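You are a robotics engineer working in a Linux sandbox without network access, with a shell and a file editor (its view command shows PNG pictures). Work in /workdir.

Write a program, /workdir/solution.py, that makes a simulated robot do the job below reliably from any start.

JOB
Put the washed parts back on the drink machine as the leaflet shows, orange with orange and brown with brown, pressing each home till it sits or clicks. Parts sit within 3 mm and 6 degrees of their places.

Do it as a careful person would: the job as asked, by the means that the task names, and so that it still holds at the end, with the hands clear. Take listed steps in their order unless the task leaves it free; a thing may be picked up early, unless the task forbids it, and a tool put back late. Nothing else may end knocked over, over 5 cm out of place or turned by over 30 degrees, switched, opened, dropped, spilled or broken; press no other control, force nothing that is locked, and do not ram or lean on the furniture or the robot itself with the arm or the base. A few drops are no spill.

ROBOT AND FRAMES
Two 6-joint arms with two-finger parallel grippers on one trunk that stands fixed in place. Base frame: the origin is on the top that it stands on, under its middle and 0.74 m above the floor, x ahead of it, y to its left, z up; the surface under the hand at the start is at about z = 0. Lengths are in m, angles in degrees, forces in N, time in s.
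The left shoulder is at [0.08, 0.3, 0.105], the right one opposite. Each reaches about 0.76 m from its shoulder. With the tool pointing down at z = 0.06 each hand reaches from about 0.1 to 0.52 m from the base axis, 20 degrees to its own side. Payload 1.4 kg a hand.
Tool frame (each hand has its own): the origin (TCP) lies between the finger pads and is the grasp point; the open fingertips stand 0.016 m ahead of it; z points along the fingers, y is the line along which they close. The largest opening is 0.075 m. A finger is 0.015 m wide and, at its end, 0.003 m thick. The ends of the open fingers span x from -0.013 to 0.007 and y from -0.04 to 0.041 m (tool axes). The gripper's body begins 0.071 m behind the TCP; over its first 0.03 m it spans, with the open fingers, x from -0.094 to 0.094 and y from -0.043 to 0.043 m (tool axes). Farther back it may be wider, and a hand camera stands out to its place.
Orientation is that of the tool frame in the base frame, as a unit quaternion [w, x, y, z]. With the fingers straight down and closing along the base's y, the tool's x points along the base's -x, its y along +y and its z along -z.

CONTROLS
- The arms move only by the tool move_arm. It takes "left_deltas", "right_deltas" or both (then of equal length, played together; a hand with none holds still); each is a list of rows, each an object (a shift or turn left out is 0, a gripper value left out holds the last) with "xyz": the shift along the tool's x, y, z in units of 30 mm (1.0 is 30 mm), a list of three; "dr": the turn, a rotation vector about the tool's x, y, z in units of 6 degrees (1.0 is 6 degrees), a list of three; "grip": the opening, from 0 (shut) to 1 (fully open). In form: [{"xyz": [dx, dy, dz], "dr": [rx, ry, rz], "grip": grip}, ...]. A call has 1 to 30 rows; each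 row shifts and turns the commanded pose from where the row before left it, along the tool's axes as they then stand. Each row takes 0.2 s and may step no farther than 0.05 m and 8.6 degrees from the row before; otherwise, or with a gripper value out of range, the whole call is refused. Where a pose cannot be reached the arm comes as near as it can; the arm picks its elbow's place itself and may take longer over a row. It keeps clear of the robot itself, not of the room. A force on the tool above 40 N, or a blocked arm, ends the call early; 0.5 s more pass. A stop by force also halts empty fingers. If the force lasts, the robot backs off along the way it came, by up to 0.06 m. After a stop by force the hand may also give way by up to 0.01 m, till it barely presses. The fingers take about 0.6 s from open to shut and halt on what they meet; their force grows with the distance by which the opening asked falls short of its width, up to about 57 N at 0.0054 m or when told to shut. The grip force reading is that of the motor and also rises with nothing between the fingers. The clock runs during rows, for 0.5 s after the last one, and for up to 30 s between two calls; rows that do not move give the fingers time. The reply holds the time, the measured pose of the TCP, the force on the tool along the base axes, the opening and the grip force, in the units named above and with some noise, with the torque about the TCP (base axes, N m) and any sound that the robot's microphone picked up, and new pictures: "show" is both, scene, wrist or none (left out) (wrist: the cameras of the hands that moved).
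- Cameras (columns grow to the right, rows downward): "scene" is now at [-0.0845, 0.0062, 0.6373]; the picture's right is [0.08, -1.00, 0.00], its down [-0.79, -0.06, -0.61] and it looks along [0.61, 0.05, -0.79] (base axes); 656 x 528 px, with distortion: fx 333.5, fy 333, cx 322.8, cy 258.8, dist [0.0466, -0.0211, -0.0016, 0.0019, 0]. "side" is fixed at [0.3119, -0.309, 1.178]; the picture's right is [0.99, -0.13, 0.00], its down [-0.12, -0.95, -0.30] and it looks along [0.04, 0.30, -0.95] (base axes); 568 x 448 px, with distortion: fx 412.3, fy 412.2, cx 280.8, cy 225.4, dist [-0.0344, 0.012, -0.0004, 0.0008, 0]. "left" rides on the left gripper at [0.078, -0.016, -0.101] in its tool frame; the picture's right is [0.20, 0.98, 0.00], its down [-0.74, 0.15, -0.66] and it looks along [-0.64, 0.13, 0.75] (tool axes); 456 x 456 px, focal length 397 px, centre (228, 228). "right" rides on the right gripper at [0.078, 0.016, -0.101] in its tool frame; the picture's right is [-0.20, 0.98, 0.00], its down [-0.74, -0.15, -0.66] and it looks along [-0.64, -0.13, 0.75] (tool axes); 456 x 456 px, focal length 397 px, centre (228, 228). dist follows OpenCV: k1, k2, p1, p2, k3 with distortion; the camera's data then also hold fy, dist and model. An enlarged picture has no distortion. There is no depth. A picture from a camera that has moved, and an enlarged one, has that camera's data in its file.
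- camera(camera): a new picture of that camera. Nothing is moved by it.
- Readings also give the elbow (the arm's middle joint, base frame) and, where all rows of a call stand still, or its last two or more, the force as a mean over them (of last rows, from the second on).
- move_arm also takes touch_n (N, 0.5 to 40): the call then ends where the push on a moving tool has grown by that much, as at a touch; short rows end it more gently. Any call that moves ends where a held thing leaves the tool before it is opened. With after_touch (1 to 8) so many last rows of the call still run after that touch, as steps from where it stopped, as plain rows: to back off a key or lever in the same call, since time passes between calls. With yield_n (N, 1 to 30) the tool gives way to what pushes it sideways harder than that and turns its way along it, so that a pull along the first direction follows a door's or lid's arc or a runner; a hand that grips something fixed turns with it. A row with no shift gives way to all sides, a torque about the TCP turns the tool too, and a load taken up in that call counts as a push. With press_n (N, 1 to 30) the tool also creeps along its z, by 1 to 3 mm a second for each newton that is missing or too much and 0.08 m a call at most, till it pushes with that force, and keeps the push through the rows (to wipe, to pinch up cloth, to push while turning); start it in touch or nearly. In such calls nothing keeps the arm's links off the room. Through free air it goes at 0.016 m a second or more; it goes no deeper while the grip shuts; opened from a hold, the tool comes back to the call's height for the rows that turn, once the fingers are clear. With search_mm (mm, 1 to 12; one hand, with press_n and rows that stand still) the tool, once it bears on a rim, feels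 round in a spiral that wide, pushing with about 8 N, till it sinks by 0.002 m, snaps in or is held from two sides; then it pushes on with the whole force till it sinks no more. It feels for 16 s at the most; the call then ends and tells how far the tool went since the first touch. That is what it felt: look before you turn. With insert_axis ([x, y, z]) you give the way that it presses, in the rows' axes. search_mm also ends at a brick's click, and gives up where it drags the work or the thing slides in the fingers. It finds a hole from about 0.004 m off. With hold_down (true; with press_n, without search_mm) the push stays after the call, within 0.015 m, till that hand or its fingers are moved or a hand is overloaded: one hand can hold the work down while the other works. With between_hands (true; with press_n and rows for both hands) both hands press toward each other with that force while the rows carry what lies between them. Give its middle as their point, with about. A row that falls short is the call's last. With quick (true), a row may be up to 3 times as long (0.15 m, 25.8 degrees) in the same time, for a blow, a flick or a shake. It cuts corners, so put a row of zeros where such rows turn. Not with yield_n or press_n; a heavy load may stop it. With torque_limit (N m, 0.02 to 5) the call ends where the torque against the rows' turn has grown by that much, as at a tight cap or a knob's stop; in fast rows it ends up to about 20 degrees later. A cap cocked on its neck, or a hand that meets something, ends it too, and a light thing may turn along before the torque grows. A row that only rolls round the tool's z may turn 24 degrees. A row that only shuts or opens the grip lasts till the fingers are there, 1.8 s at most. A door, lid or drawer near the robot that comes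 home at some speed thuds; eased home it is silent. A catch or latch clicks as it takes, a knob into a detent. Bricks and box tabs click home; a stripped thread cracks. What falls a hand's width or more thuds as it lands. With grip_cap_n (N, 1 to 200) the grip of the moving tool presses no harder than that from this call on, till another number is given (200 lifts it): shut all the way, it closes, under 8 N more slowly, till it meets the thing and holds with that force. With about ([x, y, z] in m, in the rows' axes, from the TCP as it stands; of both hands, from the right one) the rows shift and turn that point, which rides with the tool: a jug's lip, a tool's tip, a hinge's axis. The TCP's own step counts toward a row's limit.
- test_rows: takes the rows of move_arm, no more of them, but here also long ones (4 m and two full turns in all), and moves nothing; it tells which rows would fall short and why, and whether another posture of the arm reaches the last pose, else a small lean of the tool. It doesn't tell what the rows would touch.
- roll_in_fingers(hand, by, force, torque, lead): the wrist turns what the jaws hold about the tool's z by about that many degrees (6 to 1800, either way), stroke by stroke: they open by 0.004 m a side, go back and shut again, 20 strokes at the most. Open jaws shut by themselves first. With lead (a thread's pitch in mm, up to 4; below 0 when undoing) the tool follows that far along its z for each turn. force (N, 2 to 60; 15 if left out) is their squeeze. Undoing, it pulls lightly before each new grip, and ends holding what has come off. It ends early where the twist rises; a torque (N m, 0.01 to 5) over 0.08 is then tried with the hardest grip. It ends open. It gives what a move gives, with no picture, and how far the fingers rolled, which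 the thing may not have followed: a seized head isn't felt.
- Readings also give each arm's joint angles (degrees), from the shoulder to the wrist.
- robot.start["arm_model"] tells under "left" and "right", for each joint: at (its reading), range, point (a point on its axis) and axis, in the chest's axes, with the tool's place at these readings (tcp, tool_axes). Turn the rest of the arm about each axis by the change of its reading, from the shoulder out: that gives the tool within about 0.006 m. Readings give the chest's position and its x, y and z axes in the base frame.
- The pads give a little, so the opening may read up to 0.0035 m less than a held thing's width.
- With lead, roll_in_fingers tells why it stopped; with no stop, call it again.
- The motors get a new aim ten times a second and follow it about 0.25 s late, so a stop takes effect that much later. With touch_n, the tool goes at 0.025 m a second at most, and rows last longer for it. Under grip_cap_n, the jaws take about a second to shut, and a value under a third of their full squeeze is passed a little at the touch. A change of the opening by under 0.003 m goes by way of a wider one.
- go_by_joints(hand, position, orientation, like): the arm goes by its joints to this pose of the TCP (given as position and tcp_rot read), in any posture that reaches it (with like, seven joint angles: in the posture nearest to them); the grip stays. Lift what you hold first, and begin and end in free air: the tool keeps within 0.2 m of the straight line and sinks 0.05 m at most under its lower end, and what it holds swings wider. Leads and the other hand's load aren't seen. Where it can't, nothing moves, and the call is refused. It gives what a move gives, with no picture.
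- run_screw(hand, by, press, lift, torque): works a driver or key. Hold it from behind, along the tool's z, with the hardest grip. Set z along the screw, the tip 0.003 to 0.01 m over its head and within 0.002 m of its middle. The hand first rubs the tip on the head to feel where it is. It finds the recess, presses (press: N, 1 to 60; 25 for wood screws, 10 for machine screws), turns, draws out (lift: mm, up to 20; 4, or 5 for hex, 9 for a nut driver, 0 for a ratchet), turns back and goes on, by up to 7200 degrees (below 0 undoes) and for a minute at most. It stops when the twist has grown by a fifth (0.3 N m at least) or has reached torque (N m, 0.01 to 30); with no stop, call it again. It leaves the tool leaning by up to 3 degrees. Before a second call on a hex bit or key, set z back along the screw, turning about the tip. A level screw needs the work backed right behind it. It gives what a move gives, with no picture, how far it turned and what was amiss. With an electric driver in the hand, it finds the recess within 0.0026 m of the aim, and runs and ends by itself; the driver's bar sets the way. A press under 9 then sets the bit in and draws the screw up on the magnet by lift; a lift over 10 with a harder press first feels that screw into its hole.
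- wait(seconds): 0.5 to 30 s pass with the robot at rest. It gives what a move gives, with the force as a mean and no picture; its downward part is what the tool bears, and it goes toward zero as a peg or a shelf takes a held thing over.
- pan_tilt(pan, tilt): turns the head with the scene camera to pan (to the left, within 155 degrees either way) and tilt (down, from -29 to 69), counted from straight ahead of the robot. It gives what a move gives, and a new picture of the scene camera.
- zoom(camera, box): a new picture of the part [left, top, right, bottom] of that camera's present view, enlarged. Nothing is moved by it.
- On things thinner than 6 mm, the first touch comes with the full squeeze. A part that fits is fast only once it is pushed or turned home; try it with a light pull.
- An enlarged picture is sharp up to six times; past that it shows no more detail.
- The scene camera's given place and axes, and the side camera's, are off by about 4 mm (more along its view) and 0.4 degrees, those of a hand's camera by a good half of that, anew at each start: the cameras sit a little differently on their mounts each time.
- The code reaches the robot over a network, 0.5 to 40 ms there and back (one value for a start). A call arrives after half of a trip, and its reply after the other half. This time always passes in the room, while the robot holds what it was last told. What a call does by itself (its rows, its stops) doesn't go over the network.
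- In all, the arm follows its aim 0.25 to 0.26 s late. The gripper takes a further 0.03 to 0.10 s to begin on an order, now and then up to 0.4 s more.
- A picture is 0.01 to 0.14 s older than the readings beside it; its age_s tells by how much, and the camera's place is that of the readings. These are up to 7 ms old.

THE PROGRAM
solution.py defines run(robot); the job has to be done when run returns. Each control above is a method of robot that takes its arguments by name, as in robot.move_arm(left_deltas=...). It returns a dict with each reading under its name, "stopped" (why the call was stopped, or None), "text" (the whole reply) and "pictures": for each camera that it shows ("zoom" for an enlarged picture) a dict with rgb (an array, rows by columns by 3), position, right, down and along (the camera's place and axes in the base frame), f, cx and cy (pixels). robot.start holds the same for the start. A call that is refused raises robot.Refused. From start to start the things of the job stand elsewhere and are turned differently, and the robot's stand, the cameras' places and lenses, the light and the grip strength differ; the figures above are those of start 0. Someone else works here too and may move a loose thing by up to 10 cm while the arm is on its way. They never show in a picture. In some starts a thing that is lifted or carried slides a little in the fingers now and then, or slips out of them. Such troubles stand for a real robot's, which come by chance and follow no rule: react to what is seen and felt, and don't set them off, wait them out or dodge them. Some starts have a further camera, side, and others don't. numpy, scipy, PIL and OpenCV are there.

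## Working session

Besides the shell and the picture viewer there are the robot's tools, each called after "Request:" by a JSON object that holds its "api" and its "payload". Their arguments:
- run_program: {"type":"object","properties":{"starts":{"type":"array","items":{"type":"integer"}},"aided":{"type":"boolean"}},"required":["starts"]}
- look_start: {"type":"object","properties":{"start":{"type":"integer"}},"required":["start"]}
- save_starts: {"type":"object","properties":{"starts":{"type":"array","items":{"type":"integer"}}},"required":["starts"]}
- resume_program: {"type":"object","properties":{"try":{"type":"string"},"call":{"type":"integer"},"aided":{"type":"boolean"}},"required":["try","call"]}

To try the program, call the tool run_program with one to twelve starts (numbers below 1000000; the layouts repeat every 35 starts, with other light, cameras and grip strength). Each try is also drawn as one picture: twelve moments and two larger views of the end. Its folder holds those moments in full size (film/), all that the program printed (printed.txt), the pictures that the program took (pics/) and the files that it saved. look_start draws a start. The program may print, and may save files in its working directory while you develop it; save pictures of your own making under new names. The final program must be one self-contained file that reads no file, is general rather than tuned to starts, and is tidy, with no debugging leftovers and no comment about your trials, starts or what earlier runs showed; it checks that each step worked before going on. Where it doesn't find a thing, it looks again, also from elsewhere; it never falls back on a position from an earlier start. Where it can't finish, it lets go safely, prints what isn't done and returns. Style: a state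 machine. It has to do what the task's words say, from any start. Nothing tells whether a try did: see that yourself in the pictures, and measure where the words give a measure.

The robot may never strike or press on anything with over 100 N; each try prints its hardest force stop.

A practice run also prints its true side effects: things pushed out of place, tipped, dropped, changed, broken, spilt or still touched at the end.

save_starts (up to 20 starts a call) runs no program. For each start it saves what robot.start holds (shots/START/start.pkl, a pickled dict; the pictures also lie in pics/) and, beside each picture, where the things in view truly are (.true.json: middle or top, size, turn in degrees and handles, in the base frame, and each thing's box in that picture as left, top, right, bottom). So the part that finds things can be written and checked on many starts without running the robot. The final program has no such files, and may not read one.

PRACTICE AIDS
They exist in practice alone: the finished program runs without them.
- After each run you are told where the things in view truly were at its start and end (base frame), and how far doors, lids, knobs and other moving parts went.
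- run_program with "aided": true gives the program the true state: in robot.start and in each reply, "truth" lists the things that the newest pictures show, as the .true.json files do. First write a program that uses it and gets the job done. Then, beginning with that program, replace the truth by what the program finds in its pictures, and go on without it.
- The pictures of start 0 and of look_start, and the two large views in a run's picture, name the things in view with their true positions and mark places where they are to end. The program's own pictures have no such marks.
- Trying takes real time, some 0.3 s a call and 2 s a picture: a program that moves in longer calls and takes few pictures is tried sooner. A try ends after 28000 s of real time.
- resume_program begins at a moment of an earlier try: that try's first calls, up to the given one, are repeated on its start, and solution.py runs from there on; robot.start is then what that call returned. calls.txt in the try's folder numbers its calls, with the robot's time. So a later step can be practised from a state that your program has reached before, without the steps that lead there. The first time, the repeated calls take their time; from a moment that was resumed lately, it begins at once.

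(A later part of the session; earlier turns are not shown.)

```bash
cd /workdir && cat src/90_job.py
```

```text
# --------------------------------------------------------------------------
# The job, as a state machine: each state does one step and names the next
# --------------------------------------------------------------------------

PATIENCE = 6


def aside(side):
    return hand_at(150, 470 * side, 190, 50 * side, 15)


def drawn_back(hand):
    return shift(z=15) @ hand @ shift(z=-20)


class Job:
    def __init__(self, robot):
        self.robot, self.bench = robot, Bench(robot)
        self.todo = list(self.bench.parts)
        self.failures = Counter()       # of each state, with the present part
        self.arm, self.grasp, self.origin = self.bench.arms[LEFT], None, None
        self.gate = self.misses = 0

    def run(self, state=None):
        state = state or self.rise
        while state:
            try:
                state = state()
            except (Trouble, self.robot.Refused) as trouble:
                state = self.after(state, trouble)

    def after(self, state, trouble):
        """The state that follows on a step that did not work."""
        self.failures[state.__name__] += 1
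        self.bench.pause()
        if self.failures[state.__name__] < PATIENCE:
            again = (self.rise, self.survey, self.calibrate, self.release, self.put_back, self.finish)
            return state if state in again else self.recover
        if state == self.finish:
            print(f"Not done: drawing the hands clear ({trouble}).")
            return None
        if state == self.put_back:
            print(f"Not done: laying down what is held ({trouble}).")
            return self.finish
        print(f"Not done: {self.part.title} ({trouble})", *(part.title for part in self.todo[1:]), sep=", ")
        return self.put_back

    # Where the present part is, and where it has to go

    @property
    def part(self):
        return self.todo[0]

    @property
    def kind(self):
        return self.part.kind

    @property
    def other(self):
        return self.bench.arms[-self.arm.side]

    @property
    def planner(self):
        return Planner(self.bench, self.part, sum(self.failures.values()))

    @property
    def home(self):
        return self.bench.machine.world @ self.part.home

    @property
    def way(self):
        return self.bench.machine.world[:3, :3] @ self.kind.way

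    @property
    def leads(self):
        return np.array(self.kind.gates[self.gate].leads) * MM

    @property
    def leading(self):
        """The middle of the leading points, in the hand."""
        return carry(self.part.local, self.leads.mean(0))

    @property
    def stations(self):
        """The part's poses through its gate; from the second miss on, each try aims a little elsewhere."""
        count = max(self.misses - 1, 0)
        across = min(0.6 * count, 2.5) * np.roll([np.cos(2.4 * count), np.sin(2.4 * count), 0], self.kind.level)
        return [shift(*across) @ station for station in self.kind.stations(self.arm.side, self.gate)]

    def seat(self, part):
        return next(other for other in self.bench.parts if part.goes_on(other))

    def before(self, distance):
        return shift(*-distance * self.kind.way) @ self.stations[0]

    def carrying(self, station):
        """The hand's pose that brings the part to a pose relative to its home."""
        return self.home @ station @ inverse(self.part.local)

    def off(self, station):
        """How far (mm) the part's leading points are from those of a pose: short of it, and beside the way."""
        miss = (carry(self.home @ station, self.leads) - carry(self.part.world, self.leads)) / MM
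        return (miss @ self.way).max(), np.linalg.norm(np.cross(miss, self.way), axis=1).max()

    def past_gate(self):
        gate = self.kind.gates[self.gate]
        short, beside = self.off(gate.place)
        return beside < 7 and (short < 4.5 - gate.depth or self.arm.clicked)

    def near_gate(self):
        short, beside = self.off(self.kind.gates[self.gate].place)
        return beside < 12 and short < 12

    def sits(self):
        """Whether the last look showed the part in its place; what has been put right before is judged more mildly."""
        distance, angle = np.array(self.part.astray()) / (1 + self.failures["check"] / 4)
        return self.part.pressed and self.bench.sights[self.part] > 0.25 and distance < 2.4 and angle < 4.5

    def missed(self, why):
        """The trouble of a part that cannot be picked up where it was thought to be."""
        self.part.missed.append(self.origin)
        return Trouble(why)

    # Moves that several states share

    def go(self, arm, goal, opening=None):
        room = Room(arm, self.bench.obstacles(arm), arm.width if opening is None else opening, arm.held)
        arm.travel(room.route(arm.chain.joints(goal)), opening=opening)

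    def clear_view(self):
        for side, arm in self.bench.arms.items():
            if arm.held is None:
                self.go(arm, aside(side))

    def vantages(self, side):
        return (self.bench.machine.world @ hand_at(-40, 190 * side, 190, -10 * side, 20),
                self.bench.mats[side].world @ hand_at(-110, 0, 150, 0, 10))

    def post(self, arm, station, bodies):
        """Bring a hand to where it sees the part at a station, clear of the other arm's bodies."""
        x, y, z = carry(self.part.home @ station, self.part.shape.middle) / MM
        posts, costs = [], []
        for back, out, high, yaw, pitch in product(range(-190, 0, 30), range(110, 240, 30), range(160, 330, 25),
                                                   (-14, 0, 14), (-7, 0, 7)):
            ahead, across = x - back, y - out * arm.side
            aim = np.arctan2([across, z - high], [ahead, np.hypot(ahead, across) + 128]) / DEG
            posts.append(hand_at(back, out * arm.side, high, aim[0] + yaw, aim[1] + 60 + pitch))
            costs.append(abs(high - z - 75) / 40 + abs(abs(aim[0]) - 65) / 12 + abs(out - 150) / 60
                         + abs(yaw) / 14 + abs(pitch) / 7)
        posts, costs = np.array([*self.bench.machine.world @ posts, aside(arm.side)]), np.array([*costs, 40])
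        room = Room(arm, self.bench.standing() + bodies, 0)
        q = arm.chain.joints(posts)
        costs += 15 / np.maximum(room.leeway(q), 0.1) + np.maximum(12 - room.leeway(q), 0) / 2
        good = np.r_[np.argsort(costs)[:500], -1]
        gaps = room.gaps(q[good]) / MM
        self.go(arm, posts[good[np.nanargmin(costs[good] + 15 / np.maximum(gaps, 0.1) + np.maximum(28 - gaps, 0) / 2)]], 0)
        self.bench.look(arm)

    def post_watcher(self, *workings):
        """Let the other hand watch the part go in, clear of the working arm at some poses."""
        arm, opening = self.arm, self.kind.opening(self.kind.width)
        ghosts = [body for working in workings for body in arm.ghost(arm.chain.joints(working), opening)]
        loads = [Body("load", arm.held.shape, working @ arm.held.local) for working in workings if arm.held]
        self.post(self.other, self.before(0), arm.bodies + ghosts + loads)

    def look(self):
        self.bench.look(self.arm, self.part, self.other)

    def let_go(self, arm):
        if arm.held is not None:
            arm.held.attach(self.bench.machine)
            arm.held = None
        if arm.shut and arm.width > 0.6:
            arm.grip(self.kind.opening(arm.width))
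        arm.travel(way_out(arm, arm.hand.world, arm.width, self.bench.obstacles(arm)), 14)

    # The states

    def rise(self):
        for side, arm in self.bench.arms.items():
            up = shift(-40, 0, 60) @ arm.hand.world @ spin(y=-12)
            first = arm.line(up) if arm.hand.world[2, 3] < 160 * MM else [arm.q]
            arm.travel(np.vstack([first, arm.chain.joints(aside(side))]), 40)
        return self.survey

    def survey(self):
        tries = self.failures["survey"]
        self.bench.survey((0, 10, -10)[tries % 3], 52 + 6 * (tries // 3))
        for part in self.bench.missing(self.todo):
            Search(self.bench, part).nearby().settle(0.38)
        self.bench.remember()
        return self.calibrate

    def calibrate(self):
        for side, arm in self.bench.arms.items():
            found = self.bench.find_fingers(arm)
            for place in self.vantages(side):
                self.go(arm, place)
                found = found or self.bench.find_fingers(arm)
                self.bench.look(arm)
            if not found:
                raise Trouble("the fingers were not found in the picture")
        return self.plan

    def plan(self):
        if self.failures["regrasp"] >= PATIENCE:
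            raise Trouble("no grip takes it home")
        self.origin, self.gate = self.part.world, 0
        self.grasp = self.planner.grasp()
        if self.grasp is None:
            raise self.missed("no grip reaches it")
        self.arm = self.grasp.arm
        self.failures["regrasp"] += self.grasp.spot is not None
        return self.pick

    def pick(self):
        bench, arm, other, part, grasp = self.bench, self.arm, self.other, self.part, self.grasp
        grip, opening = grasp.turn @ grasp.grip, self.kind.opening(grasp.width)
        reach = arm.line(shift(z=50) @ part.world @ grip, part.world @ grip)
        if other.held is None and not Room(arm, other.bodies, opening).gaps(reach).min() > 25 * MM:
            self.go(other, aside(other.side))
        above = inverse(part.world) @ arm.chain.tool(way_out(arm, part.world @ grip, opening, bench.obstacles(arm))[-1])
        self.go(arm, part.world @ above, opening)
        bench.look(arm, part)
        if bench.sights[part] < 0.25 - 0.03 * self.failures["pick"]:
            raise self.missed("it is not where it was")
        if not self.failures["pick"] and bench.missing(self.todo):
            raise Trouble("something beside it has been moved")
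        arm.travel(np.vstack([arm.line(part.world @ above), arm.line(part.world @ grip, part.world @ above)]), 12)
        arm.span = grasp.width
        arm.grip(0)
        if not arm.holding():
            raise self.missed("the fingers did not close on it")
        self.origin, part.placed, part.pressed = part.world, False, False
        part.put(part.world @ grasp.turn)
        part.doubt = seen_from(grasp.turn, part.doubt) + seen_from(inverse(grasp.grip), spread(0.1, 1.5, 0.1, 0.01, 0.01, 2))
        arm.held, arm.clicked, part.taken = part, False, inverse(grasp.grip)
        if other.held is part:
            self.let_go(other)
            part.doubt = spread(2, 2, 2, 2, 2, 2)
        bench.look(arm, part)
        part.attach(arm.hand)
        part.slide()
        if grasp.spot is None and self.past_gate():
            self.post_watcher(arm.hand.world)
            self.look()
            return self.advance
        return self.lift

    def lift(self):
        arm = self.arm
        room = Room(arm, self.bench.obstacles(arm), arm.width)
        tops = [shift(z=height) @ arm.hand.world for height in (35, 25, 15)]
        arm.glide(next((top for top in tops if np.isfinite(room.strain(top[None]))[0]), tops[-1]))
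        self.bench.look(arm, self.part)
        return self.carry if self.grasp.spot is None else self.set_down

    def set_down(self):
        arm, part, spot, handed = self.arm, self.part, self.grasp.spot, self.grasp.handed
        self.go(self.other, aside(self.other.side))
        self.go(arm, shift(z=15) @ spot @ inverse(part.local))
        self.bench.look(arm, part)
        arm.push(spot @ inverse(part.local), DOWN, carry(part.local, part.shape.middle), 0 if handed else 3)
        self.bench.look(arm, part)
        part.attach(self.bench.machine)
        part.doubt = spread(2, 2, 2, 1.5, 1.5, 2)
        if not handed:
            part.lay(spot)
            self.let_go(arm)
        return self.plan

    def carry(self):
        arm, part, kind = self.arm, self.part, self.kind
        strains = self.planner.placing(arm, kind.alike @ inverse(part.local), 4)
        if self.grasp.spot is not None or arm.span != kind.width or not np.isfinite(strains.min()):
            self.grasp = self.planner.regrasp(arm)
            return self.set_down
        turned = inverse(kind.alike[strains.argmin()])
        part.local, part.taken, self.gate = part.local @ turned, part.taken @ turned, 0
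        if arm.side != part.side or arm.side * (part.middle - self.bench.machine.middle)[1] < 100 * MM:
            self.go(self.other, aside(self.other.side))
            self.go(arm, self.carrying(self.before(15)))
        self.post_watcher(self.carrying(self.before(10)), self.carrying(kind.rest))
        self.go(arm, self.carrying(self.before(15)))
        self.look()
        return self.align

    def align(self):
        within = 2.2 if self.kind.gates[self.gate].cant else 1.3
        for _ in range(3):
            self.arm.approach(self.carrying(self.before(3)), self.way, carry(self.part.local, self.leads), 0.6 * within)
            self.look()
            if self.off(self.before(3))[1] < within:
                break
        return self.enter

    def enter(self):
        arm, force = self.arm, self.kind.gates[self.gate].force
        arm.clicked = False
        if force:
            arm.push(self.carrying(self.before(-2)), self.way, self.leading, force, wiggle=self.misses % 2 * force / 2)
        else:
            arm.feel([self.carrying(station) for station in self.stations[1:]])
        self.look()
        if self.past_gate():
            return self.advance
        self.misses += 1
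        if self.misses % 4 == 0:
            raise Trouble("it does not go in")
        return self.align

    def advance(self):
        if self.gate + 1 == len(self.kind.gates):
            return self.press
        self.gate, self.misses = self.gate + 1, 0
        if self.past_gate():
            return self.advance
        self.arm.glide(self.carrying(self.before(6)), 4)
        return self.align

    def press(self):
        arm, kind, failed = self.arm, self.kind, self.failures["press"]
        for force in kind.forces:
            arm.push(self.carrying(kind.rest), self.way, self.leading, force)
            if not arm.clicked or self.off(kind.rest)[0] > 2.5:
                self.look()
            short, beside = self.off(kind.rest)
            within = 8 if kind.shoves is not None else 1.5 + arm.clicked + failed / 2
            caught = arm.clicked or not kind.clicks or (failed and force == kind.forces[-1])
            if caught and short < within and beside < within + 3.5:
                self.part.pressed = True
                return self.release
        raise Trouble("it does not go all the way in")

    def release(self):
        part = self.part
        part.placed, part.doubt = True, spread(2, 2, 2, 2, 2, 2)
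        self.let_go(self.arm)
        if self.kind.shoves is not None:
            return self.shove
        part.local = part.home
        if part.kind.seat and self.seat(part).kind.shoves is not None:
            self.todo.insert(0, self.seat(part))
            return self.shove
        return self.check

    def shove(self):
        arm, part, kind = self.arm, self.part, self.kind
        opening, back = (kind.opening(kind.width), np.eye(4)) if kind.nudges else (0, shift(*-10 * kind.way))
        room = Room(arm, self.bench.obstacles(arm, part), opening)
        strains = room.strain(part.world @ back @ kind.shoves, 2) + room.strain(self.home @ kind.shoves, 2)
        if not np.isfinite(strains.min()):
            raise Trouble("no finger reaches it")
        hand = kind.shoves[strains.argmin()]
        start, goal = part.world @ back @ hand, self.home @ shift(*3 * kind.way) @ hand
        if Room(arm, self.other.bodies, opening).gaps(arm.chain.joints(np.array([start, goal]))).min() < 12 * MM:
            self.post_watcher(start, goal)
        self.go(arm, drawn_back(start), opening)
        self.look()
        arm.approach(part.world @ back @ hand, self.way, TIPS[:1], 1.5)
        arm.grip(0)
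        if not kind.nudges:
            arm.push(goal, self.way, TIPS[1], kind.forces[-1], 6)
        elif arm.width > kind.width / 2:
            arm.coax(goal, self.way, kind.nudges)
        else:
            part.placed = False
            raise Trouble("the fingers did not close on it")
        arm.grip(opening)
        arm.glide(self.home @ shift(*-20 * kind.way) @ hand)
        part.local, part.doubt, part.pressed = part.home, spread(*kind.slack) / 8, True
        self.let_go(arm)
        return self.check

    def check(self):
        part = self.part
        self.look()
        if not self.sits():
            for arm in (self.arm, self.other):
                self.post(arm, np.eye(4), self.bench.arms[-arm.side].bodies)
            self.look()
        if not self.sits():
            raise Trouble("it does not sit in its place")
        self.todo.pop(0)
        astray = motion(difference(part.home, part.local) * [1, 1, 0, 0, 0, part.kind.turns != ROUND])
        for other in self.todo:
            if other.goes_on(part) and not other.placed:
                other.home = part.home @ astray @ inverse(part.home) @ other.home
        if self.arm.popped:
            self.arm.popped = False
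            self.todo.insert(0, self.seat(part) if part.kind.nudges else part)
            self.part.pressed = False
        if self.todo and self.part.placed:
            return self.check
        self.failures, self.gate, self.misses = Counter(), 0, 0
        return self.plan if self.todo else self.finish

    def recover(self):
        part = self.part
        if self.other.held is part:
            self.arm.held = None
            self.let_go(self.arm)
            self.arm = self.other
        arm = self.arm
        if arm.held is not None and arm.holding():
            part.parent, part.local = arm.hand, part.taken
            if self.grasp.spot is None and self.near_gate():
                self.look()
                return self.advance if self.past_gate() else self.align
            self.bench.look(arm, part)
            return self.carry
        if arm.held is not None and self.near_gate():
            return self.release
        self.let_go(arm)
        if part.placed and self.bench.sights[part] > 0.25:
            return self.shove if self.kind.shoves is not None and self.off(np.eye(4))[1] < 8 else self.plan
        return self.search

    def search(self):
        bench, part, last = self.bench, self.part, self.part.middle
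        moved = bench.missing(self.todo[1:])
        self.clear_view()
        part.put(self.origin)
        bench.take_stock({})
        for other in dict.fromkeys(moved + bench.missing(self.todo[1:])):
            Search(bench, other).nearby().settle(0.38)
        search = Search(bench, part).nearby()
        for outlook in () if search.sure(0.55) else self.outlooks(search, last):
            search.among(*outlook)
            if search.sure(0.44):
                break
        if not search.settle(0.2):
            raise Trouble("it was not found")
        part.face_home()
        part.placed = part.astray()[0] < 15
        return self.plan

    def outlooks(self, search, last):
        """Cameras with the points of their views at which to seek the part, for as long as they are asked for."""
        bench, part = self.bench, self.part
        likely = np.array([last * [1, 1, 0], *(carry(place, part.shape.middle) for place in (part.usual.world, self.home))])
        yield "scene", bench.overview, [*search.changes(), *bench.overview.project(likely)]
        for side, arm in bench.arms.items():
            for place in self.vantages(side):
                self.go(arm, place)
                bench.look(arm)
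                yield arm.name, arm.view, search.oddities(arm.view)
            self.go(arm, aside(side))

    def put_back(self):
        """Lay what is still held where it came from."""
        for arm in self.bench.arms.values():
            if arm.held is not None:
                if arm.holding() and arm.held.parent is arm.hand and not self.past_gate():
                    self.go(arm, shift(z=25) @ self.origin @ inverse(arm.held.local))
                    self.bench.look(arm, arm.held)
                    arm.glide(self.origin @ inverse(arm.held.local), 4)
                self.let_go(arm)
        return self.finish

    def finish(self):
        self.clear_view()


def run(robot):
    Job(robot).run()
```

```bash
cd /workdir && cat src/35_parts.py src/80_bench.py
```

```text
# --------------------------------------------------------------------------
# The parts: where each lies, where it belongs, and how it is held
# --------------------------------------------------------------------------

PAD = shift(-3, 0, 7)
TIPS = np.array([(6, 0, 16), (-8, 0, 16), (-31, 0, -13)]) * MM
WIDEST = 75.0
DOWN, AHEAD = np.array([0.0, 0.0, -1.0]), np.array([1.0, 0.0, 0.0])


def holds(xs, lows, pitches, ys=(0,), yaws=(0,), rolls=(0,)):
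    """Poses of the hand on a part: the pads at x and y, the fingertips as low as given, the hand leaning."""
    result = []
    for x, y, low, yaw, pitch, roll in product(xs, ys, lows, yaws, pitches, rolls):
        hand = hand_at(0, 0, 0, yaw, pitch)
        hand[:3, 3] = np.array([x, y, low]) * MM - [*carry(hand, PAD[:3, 3])[:2], carry(hand, TIPS)[:, 2].min()]
        result.append(spin(x=roll) @ hand)
    return np.array(result)


def all_round(axis, *points):
    """Poses of the hand from every side, closing along an axis on one of some points, deep in the pads or at the tips."""
    across = {"x": spin(z=90), "y": np.eye(4), "z": spin(x=90)}[axis]
    return np.array([shift(*point) @ across @ spin(y=pitch) @ spin(z=roll) @ shift(2, 0, -depth)
                     for point, pitch, roll, depth in product(points, range(0, 360, 15), (0, 180), (7, 11, 14.7))])


def corners(xs, y):
    return [(x, s * y, 0) for x in xs for s in SIDES]


@dataclass
class Gate:
    """Where a part meets an opening on its way home."""
    place: np.ndarray           # the part's pose there, from its home
    leads: list                 # the points of it (mm) that have to find the opening
    cant: tuple = None          # by how much one near corner dips, sideways and lengthwise, to go in first
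    force: float = 0            # that it takes to get in, where a touch is not enough
    depth: float = 6            # how far (mm) it is taken in before the next look

    def stations(self, way, side):
        """The part's poses from the opening on; a canted one slides into a corner before it is levelled."""
        deep = self.depth * way
        if not self.cant:
            return [self.place, shift(*deep) @ self.place]
        corner = min(self.leads, key=lambda lead: lead[0] - side * lead[1])
        canted = self.place @ tilt(corner, -side * self.cant[0], -self.cant[1])
        inward = 3.5 * np.array([1, -side, 0])
        return [shift(*inward) @ canted, shift(*deep + inward) @ canted,
                shift(*deep - 1.4 * inward) @ canted, shift(*deep - 1.2 * inward) @ self.place]


@dataclass
class Kind:
    """What is known of a sort of part (mm, degrees, N)."""
    name: str
    shape: callable
    stand: tuple                # its usual place on the left mat; the right one is a mirror image
    home: tuple                 # its place on the machine, likewise, and its turn there
    width: float                # between the fingers
    grips: np.ndarray           # poses of the hand with which it can be put in
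    gates: list
    tumbles: list               # the turns (about x and y) in which it can come to lie when it falls
    pinches: list               # further widths and poses of the hand, to turn it over with
    sides: tuple = SIDES        # the mats that have one
    seat: str = None            # the part that it goes on, if not the machine itself
    turns: int = 1              # in how many turns about the upright it looks the same
    spare: float = 16           # how much wider than it the fingers open
    weight: float = 0.3
    forces: tuple = (15, 22)    # that press it home, tried one after the other
    clicks: bool = False
    level: bool = False         # whether it goes in from the front, not from above
    rest: np.ndarray = None     # its pose, from its home, where it is let go
    shoves: np.ndarray = None   # poses of the hand that push it on from there, shut or holding its end
    nudges: tuple = ()          # how far its end is moved sideways and up to clear a sill, try by try
    slack: tuple = (8, 6, 6, 8, 8, 4)   # how far it can be from its home once it is in
    play: tuple = (0,)          # how it can lean where it stands
    stands: bool = True         # whether it stands safely on the table by itself

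    def __post_init__(self):
        self.way = AHEAD if self.level else DOWN
        self.rest = np.eye(4) if self.rest is None else self.rest
        self.alike = np.array([spin(z=360 * i / self.turns) for i in range(self.turns)])
        self.stances = np.array([spin(x=angle) @ turned for angle in self.play for turned in self.alike])

    def opening(self, width):
        return min(width + self.spare, WIDEST)

    def stations(self, side, gate=0):
        return self.gates[gate].stations(self.way, side)

    def before(self, distance, side, gate=0):
        """Its pose so far before a gate, in the hand on a side."""
        return shift(*-distance * self.way) @ self.stations(side, gate)[0]


ROUND = 24
UPRIGHT, OVER = (0, 0), (0, 180)
NOSE_UP = tilt((-43.6, 0, 0), y=-10)
KINDS = [
    Kind("pan", pan_shape, (140.5, -9.5, 8), (-11.2, 0, 8, 0), 2.4,
         holds([-46.3], [4.5], range(0, 41, 10), range(-60, 61, 20), (90, -90)),
         [Gate(shift(-107, 0, 3), corners([47.5], 95))], [OVER], [(2.4, all_round("y", (0, 93.8, 14)))],
         sides=(LEFT,), turns=2, spare=14, forces=(1, 4, 7), level=True, rest=shift(-45),
         shoves=holds([-57], [3], (40, 45, 50), (-20, 0, 20), range(-45, 46, 15), (-15, 0, 15))),
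    Kind("grille", grille_shape, (140, 22, 8), (-11.2, 0, 18.2, 0), 2.8, holds((-33, -20, 0, 20), [7], range(0, 51, 5)),
         [Gate(shift(z=7.2) @ NOSE_UP, corners([-43.6], 91), (4, 0))], [(169, 0)],
         [(2.8, all_round("y", (0, 0, 14))), (3, all_round("z", (0, 86, 1.5), (38, 60, 1.5), (-38, 60, 1.5)))],
         sides=(RIGHT,), seat="pan", turns=2, spare=12, forces=(2, 4), rest=shift(-4) @ NOSE_UP),
    Kind("nozzle", nozzle_shape, (-140, 57, 9), (0, 50, 104.2, 0), 26.6, holds([0], [22.5], range(0, 56, 5)),
         [Gate(shift(z=20.6), [(0, 0, 0)])], [OVER, (0, 70)], [(26.6, all_round("y", (0, 0, 26), (0, 0, 21)))],
         turns=ROUND, forces=(20, 28), clicks=True, stands=False),
    Kind("funnel", funnel_shape, (-140, -10, 9), (0, 50, 129, 0), 53.8, holds([0], [22], range(0, 46, 5)),
         [Gate(shift(z=7), [(0, 0, 0)])], [OVER, (0, 48), (0, 90)], [(53.8, all_round("y", (0, 0, 30), (0, 0, 24)))],
         seat="nozzle", turns=ROUND, forces=(22, 28), stands=False),
    Kind("trap", trap_shape, (-135, -93, 8), (0, 50, 160.5, 0), 53.8, holds([0], [6], range(0, 46, 5)),
         [Gate(shift(z=5), corners(both(16), 16))], [OVER, (0, 90)], [(53.8, all_round("y", (0, 0, 9.8), (0, 0, 6)))],
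         seat="funnel", turns=ROUND),
    Kind("canister", canister_shape, (0, 0, 8), (86.3, 50, 172.2, 0), 56, holds([10], (45, 58), range(10, 61, 5)),
         [Gate(shift(z=6.3), corners((-40, 70), 28))], [(90, 0), (-90, 0), OVER, (0, 90)],
         [(56, all_round("y", (10, 0, 25), (10, 0, 55), (-20, 0, 40))),
          (2.9, all_round("x", (68.1, 0, 72), (-38.7, 0, 72))), (36.5, all_round("z", (-64, 0, 27)))],
         spare=19, weight=2, clicks=True),
    Kind("auger", auger_shape, (0, -73, 23), (77, 50, 195.5, 0), 14.8,
         holds([-64], [-5], range(10, 51, 5), rolls=range(-45, 46, 15)), [Gate(shift(-137), [(75, 0, 0)], depth=9)],
         [], [(14.8, all_round("y", (-64, 0, 0))), (13.4, all_round("y", (-10, 0, 0), (40, 0, 0)))],
         seat="canister", spare=14, forces=(1, 3), level=True, rest=shift(-18), slack=(10, 0.5, 0.5, 0.1, 0.3, 0.3),
         shoves=holds([-74], [-8], (40, 50, 60), rolls=range(-30, 31, 15)), play=(0, -15, 15, -30, 30),
         nudges=((0, 1.3), (0, 2), (-0.9, 1.4), (0.9, 1.4), (0, 0.6), (-1.6, 2), (1.6, 2), (0, 2.8))),
    Kind("chute", chute_shape, (-138, 130, 8), (16.4, 50, 178.9, 0), 40.8, holds((-15, -7), (14, 26), range(-25, 61, 5)),
         [Gate(shift(-1.2, 0, 38.3), corners([-5], 19)), Gate(shift(z=9.4), [(14.8, 0, 29)])],
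         [OVER, (90, 0), (-90, 0), (0, -90), (0, 70)],
         [(40.8, all_round("y", (-7, 0, 22))), (49.6, all_round("x", (0, 0, 39))),
          (42.9, all_round("z", (-23, 0, 21.5), (-7, 19, 21.5), (-7, -19, 21.5)))],
         seat="canister", forces=(4, 7, 10, 14), clicks=True),
    Kind("lid", lid_shape, (5, 97, 8), (101, 50, 247.2, 0), 13, holds((-14, 0), (10, 13), range(0, 56, 5)),
         [Gate(shift(z=5), corners(both(50.8), 23.9), force=5)], [OVER, (151, 0)],
         [(13, all_round("y", (0, 0, 15))), (57.4, all_round("y", (44, 0, 6.5))), (8, all_round("z", (42, 0, 4), (38, 17, 4)))],
         seat="canister", turns=2, clicks=True),
    Kind("panel", panel_shape, (25, -113, 8), (-37.6, 0, 125.4, -90), 5,
         holds((-85, -75, 30, 60, 85), [40], range(0, 61, 10)), [Gate(shift(z=34.6), corners([-100, 100], 0), depth=8.7)],
         [(90, 0), (-90, 0)], [(54.8, all_round("z", (-30, 0, 27.4), (0, 0, 27.4), (30, 0, 27.4)))],
         sides=(RIGHT,), spare=10, weight=0.6, forces=(4, 8), play=(0, -6, 6), stands=False),
]


class Part(Body):
    def __init__(self, kind, side, mat):
        mirror = np.array([1, side, 1])
        super().__init__(kind.name, kind.shape(side), shift(*kind.stand * mirror), mat)
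        self.kind, self.side, self.usual = kind, side, Frame(self.local, mat)
        self.doubt = lying(2, 3)
        self.taken = None       # its pose in the hand, as last made sure of
        self.clear = 1.0        # how well it was then seen
        self.placed = False     # whether it has been let go on the machine
        self.pressed = False    # whether it has been pressed home
        self.missed = []        # the poses at which it could not be picked up
        self.home = shift(*kind.home[:3] * mirror) @ spin(z=kind.home[3])
        self.title = f"{NAMES[side]} {kind.name}" if len(kind.sides) > 1 else kind.name
        self.size = np.linalg.norm(self.shape.high - self.shape.low) / MM
        self.turn_step = min(300 / self.size, 5)

    def resting(self, tumble):
        """Its pose when it lies in some way on a level, with its middle over the origin."""
        rest = spin(*tumble)
        return pose(None, [*-carry(rest, self.shape.middle)[:2], -carry(rest, self.shape.points)[:, 2].min()]) @ rest

    def rests(self):
        """All the ways in which it can lie, some way apart."""
        return [spin(z=yaw) @ self.resting(tumble) for tumble in (UPRIGHT, *self.kind.tumbles)
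                for yaw in range(0, 360 // self.kind.turns if tumble in (UPRIGHT, OVER) else 360, 30)]

    def lay(self, rest):
        """Take it to lie on a level as in some pose, but where it is and turned as it is about the upright."""
        rest = spin(z=heading(self.world @ inverse(rest))) @ rest
        self.put(pose(None, (self.middle - carry(rest, self.shape.middle)) * [1, 1, 0]) @ rest)
        self.doubt = lying(2, 2) if lean(rest) < 1 else spread(3, 3, 3, 3, 3, 3)

    def slide(self):
        """Take it to have slid to where it is seen in the hand, as far as the flat pads allow."""
        slip = difference(PAD, self.local @ inverse(self.taken) @ PAD) * [1, 0, 1, 0, 1, 0]
        self.taken = PAD @ motion(slip) @ inverse(PAD) @ self.taken

    def is_near(self, place):
        """Whether it lies much as at some pose."""
        moves = carry_each(place @ self.kind.alike, self.shape.bounds) - carry(self.world, self.shape.bounds)
        return np.linalg.norm(moves, axis=-1).max(-1).min() < 14 * MM

    def goes_on(self, other):
        return self.kind.seat == other.name and (self.side == other.side or len(other.kind.sides) == 1)

    def face_home(self):
        """Of the poses in which it looks the same, take the one nearest to that at its home."""
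        self.local = max(self.local @ self.kind.alike, key=lambda local: np.trace(local[:3, :3].T @ self.home[:3, :3]))

    def astray(self):
        """How far it is from its home, in mm and in degrees."""
        between = inverse(self.home) @ self.local
        angle = lean(between) if self.kind.turns == ROUND else np.linalg.norm(turn_vector(between[:3, :3])) / DEG
        return np.linalg.norm(carry(between, self.shape.middle) - self.shape.middle) / MM, angle


# --------------------------------------------------------------------------
# The bench: all that is known of where things are, and how it is found out
# --------------------------------------------------------------------------

class Bench:
    def __init__(self, robot):
        self.robot = robot
        self.arms = {side: Arm(robot, side) for side in SIDES}
        self.machine = Body("machine", machine_shape(), shift(300))
        self.table = Body("table", table_shape(), None, self.machine)
        self.fixtures = [self.table, Body("others", keep_out_shape(), None, self.machine), Body("trunk", trunk_shape())]
        self.mats = {side: Body("mat", mat_shape(side)) for side in SIDES}
        self.parts = [Part(kind, side, self.mats[side]) for kind in KINDS for side in kind.sides]
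        self.head, self.overview, self.backdrops, self.views, self.seen = Frame(), None, [], [], []
        self.sights = Counter()     # how well the last look agreed with where each thing is thought to be
        self.due = Counter()        # how many points of it that look should have shown sharply

    @property
    def things(self):
        return [self.machine, *self.mats.values(), *self.parts]

    @property
    def scene(self):
        return [self.table, *self.things, *(body for arm in self.arms.values() for body in arm.bodies)]

    def standing(self, *but):
        """All but the arms and what they hold."""
        return [body for body in self.fixtures + self.things
                if body not in but and not any(body.rides_on(arm.hand) for arm in self.arms.values())]

    def obstacles(self, arm, *but):
        other = self.arms[-arm.side]
        return self.standing(*but) + other.bodies + [part for part in self.parts if part.parent is other.hand]

    def pause(self):
        """Let the arms come to rest after a stop, and take in where they are."""
        reply = self.robot.wait(seconds=0.5)
        for arm in self.arms.values():
            arm.note(reply)
            arm.adrift = True

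    def survey(self, pan, tilt):
        """Find the machine and the two mats with the head's camera."""
        picture = self.robot.pan_tilt(pan=pan, tilt=tilt)["pictures"]["scene"]
        self.head.local = camera_pose(picture)
        self.overview = View(picture, self.head)
        scene = [self.table]
        for frame in (self.machine, *self.mats.values()):
            if frame is not self.machine:
                frame.local = self.machine.local @ shift(110, 275 * (1 if frame is self.mats[LEFT] else -1))
            bodies = [body for body in self.things if body.rides_on(frame)]
            scene += bodies
            grid = lattice((130, 5), (160 if frame is self.machine else 80, 5), yaw=(12, 3))
            starts = sweep(edge_sets([self.overview], bodies, scene, 8), frame, grid, 1.3, 4)
            settle_on([self.overview], bodies, scene, {frame: (frame.local, lying(200, 20))}, starts)
        self.take_stock({self.machine: (self.machine.local, lying(10, 3)),
                         self.head: (self.head.local, spread(4, 4, 6, 0.4, 0.4, 0.4))})
        if min(self.sights[frame] for frame in (self.machine, *self.mats.values())) < 0.25:
            raise Trouble("the machine or a mat was not found")

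    def take_stock(self, priors):
        """Look closely at the machine and at the mats, which lie loose."""
        views = [enlarged(self.robot, "scene", self.overview, frame.middle, 400) for frame in (self.machine, *self.mats.values())]
        priors.update({mat: (mat.local, lying(10, 3)) for mat in self.mats.values()})
        for reaches in ((12, 8, 5), (5, 4, 3)):
            self.fit(views, priors, reaches, 10)

    def remember(self):
        """Keep the head's first picture, and one with the parts painted out."""
        view = self.overview
        bare = cv2.inpaint(view.rgb.astype(np.uint8), covered(view, self.parts, 5), 3, cv2.INPAINT_TELEA)
        self.backdrops = [shades(view.rgb), shades(bare)]

    def onlookers(self, watcher, subject):
        """Enlarged pictures of a part from the head and from the other hand, and the doubt about their places."""
        views = [enlarged(self.robot, camera, whole, subject.middle, subject.size + 80)
                 for camera, whole in ((watcher.name, watcher.view), ("scene", self.overview))]
        priors = {watcher.hand: (watcher.hand.local, watcher.doubt() + spread(0.5, 0.5, 0.5, 0.1, 0.1, 0.1)),
                  self.head: (self.head.local, spread(0.5, 0.5, 0.5, 0.05, 0.05, 0.05))}
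        marks = [body for body in self.standing(subject) if body.rides_on(self.machine)]
        sets = edge_sets(views, marks, self.scene, 8)
        grid = watcher.eye.local @ lattice(roll=(2, 0.1), pitch=(2, 0.1)) @ inverse(watcher.eye.local)
        assume(*sweep(sets, watcher.hand, grid, 2.5, 1))
        refine(sets, priors, (9, 6, 4))
        return views, priors

    def look(self, arm, subject=None, watcher=None):
        """Find the hand among the things that its camera shows, and with it the part that it is busy with."""
        views, hand = [arm.picture()], arm.hand
        held = subject is not None and subject.parent is hand
        marks = [body for body in self.things if not body.rides_on(hand)]
        doubt = 4 * arm.doubt() + spread(1, 1, 1, 0.3, 0.3, 0.3)
        priors = {hand: (hand.local, doubt)}
        if held:
            slack = spread(2, 0.7, 2, 0.4, 2, 0.4) if watcher else spread(0.3, 0.7, 0.3, 0.4, 1, 0.4)
            subject.local = subject.taken
            priors[subject] = (subject.taken, seen_from(inverse(PAD) @ subject.taken, slack))
        sigma = np.sqrt(np.diag(seen_from(arm.eye.local, doubt)))
        swing = min(1.5 * (sigma[3:5].max() + sigma[:2].max() / 0.2) / DEG, 13)
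        grid = lattice(roll=(swing, 0.5), pitch=(swing, 0.5), yaw=(min(1.5 * sigma[5] / DEG, 6), 1.5))
        grid = arm.eye.local @ grid @ inverse(arm.eye.local)
        starts = sweep(edge_sets(views, marks, self.scene, 10), hand, grid, 2.5, 6 if swing > 6 else 2)
        _, left = settle_on(views, self.things, self.scene, priors, starts)
        if watcher:
            others, cameras = self.onlookers(watcher, subject)
            views += others
            if held:
                own = {frame: (frame.local, 9 * left[frame] + spread(1, 1, 1, 0.2, 0.2, 0.2)) for frame in priors}
                starts = [poses_of(priors), *(self.from_outside(others, subject, belief) for belief in (own, priors))]
                settle_on(views, self.things, self.scene, priors, starts, 10)
            priors.update(cameras)
        priors.update({mat: (mat.local, lying(0.5, 0.2)) for mat in self.mats.values()})
        if subject is not None and not held:
            priors[subject] = (subject.local, subject.doubt)
        left = self.fit(views, priors)
        if subject is not None:
            doubtful = watcher or subject.placed or self.sights[subject] < min(0.55, subject.clear - 0.06)
            if doubtful and self.shifted(subject):
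                if held:
                    subject.slide()
                    priors[subject] = (subject.taken, priors[subject][1])
                else:
                    priors[subject] = (subject.local, priors[subject][1] + spread(1, 1, 1, 1, 1, 1))
                left = self.fit(views, priors)
            subject.clear = self.sights[subject] if held else 1.0
            if not held:
                subject.doubt = left[subject] + lying(0.2, 0.3)
            elif watcher:
                subject.slide()
        score = agreement([edges for edges in self.seen if edges.body in marks])
        if score > 0.3:
            arm.learn(left[hand])
        else:
            arm.reckon()
        return score

    def fit(self, views, priors, reaches=(7, 5, 3, 3), gap=None):
        """Fit some frames to all the edges in some views, and note how well each thing agrees then."""
        self.views, self.seen = views, edge_sets(views, self.things, self.scene, gap or 4.5 + len(views) / 2)
        left = refine(self.seen, priors, reaches)
        for thing in self.things:
            sets = [edges for edges in self.seen if edges.body is thing]
            self.sights[thing], self.due[thing] = agreement(sets), sum((edges.local()[:, 2] > 0.12).sum() for edges in sets)
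        return left

    def from_outside(self, views, part, priors):
        """The poses of a hand and its load that bring the load to where other cameras show it."""
        assume({frame: expected for frame, (expected, _) in priors.items()})
        starts = sweep(edge_sets(views, [part], self.scene, 10), part.parent, lattice(*[(18, 2)] * 3), 2, 2)
        settle_on(views, [part], self.scene, priors, starts, 10)
        return poses_of(priors)

    def seek(self, views, part, about, grid, doubt, count, scene):
        """Put a part where some views show it best, out of a grid of motions about a pose; tells how well."""
        about = inverse(part.world) @ about
        starts = sweep(edge_sets(views, [part], scene, 9), part, about @ grid @ inverse(about), 2.5, count)
        priors = {part: (part.local, seen_from(inverse(about), doubt))}
        return settle_on(views, [part], self.scene, priors, starts, 6)[0]

    def shifted(self, part):
        """Whether the last pictures show a part better a little way off; it is then put there."""
        before, score, step = part.local, self.sights[part], part.turn_step
        if any(part.parent is arm.hand for arm in self.arms.values()):
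            about, doubt = part.parent.world @ PAD, spread(8, 0.7, 8, 0.4, 12, 0.4)
            margin = 0.12 if len(self.views) == 1 else 0.04
            grid = lattice((12, 1.5), None, (12, 1.5), pitch=(21, 1.5))
        elif part.placed:
            about, doubt, margin, far = part.world, spread(*part.kind.slack), 0.06, 8 * part.kind.level
            grid = shift(-far, 0, 4) @ lattice((4 + far, 2), (4, 2), (6, 2), (3 * step, step), (3 * step, step))
        else:
            about, margin = pose(None, part.middle), 0.1
            doubt = seen_from(inverse(part.world) @ about, part.doubt) + lying(10, 8)
            grid = lattice((16, 2), (16, 2), yaw=(3 * step, step))
        chance = (sum(len(edges) for edges in self.seen if edges.body is part) + 20) ** -0.5
        better = self.seek(self.views, part, about, grid, doubt, 3, self.scene) > score + max(margin, chance)
        part.local = part.local if better else before
        return better

    def missing(self, parts):
        """Those of some parts that the last look should have shown and did not."""
        return [part for part in parts if self.due[part] > 40 and self.sights[part] < 0.22]

    def find_fingers(self, arm):
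        """Whether the fingers in the hand's picture tell how its camera sits on the mount."""
        views, before = [arm.picture()], arm.eye.local
        priors = {arm.eye: (before, spread(2, 2, 3, 0.3, 0.3, 0.3))}
        starts = sweep(edge_sets(views, arm.fingers, arm.fingers), arm.eye, lattice((8, 0.7), (8, 0.7), (14, 1.5)), 1.5, 4)
        for _ in range(2):
            score, starts = settle_on(views, arm.fingers, arm.fingers, priors, starts, 5)[0], [{}]
        arm.eye.local = arm.eye.local if score > 0.5 else before
        return score > 0.5
```

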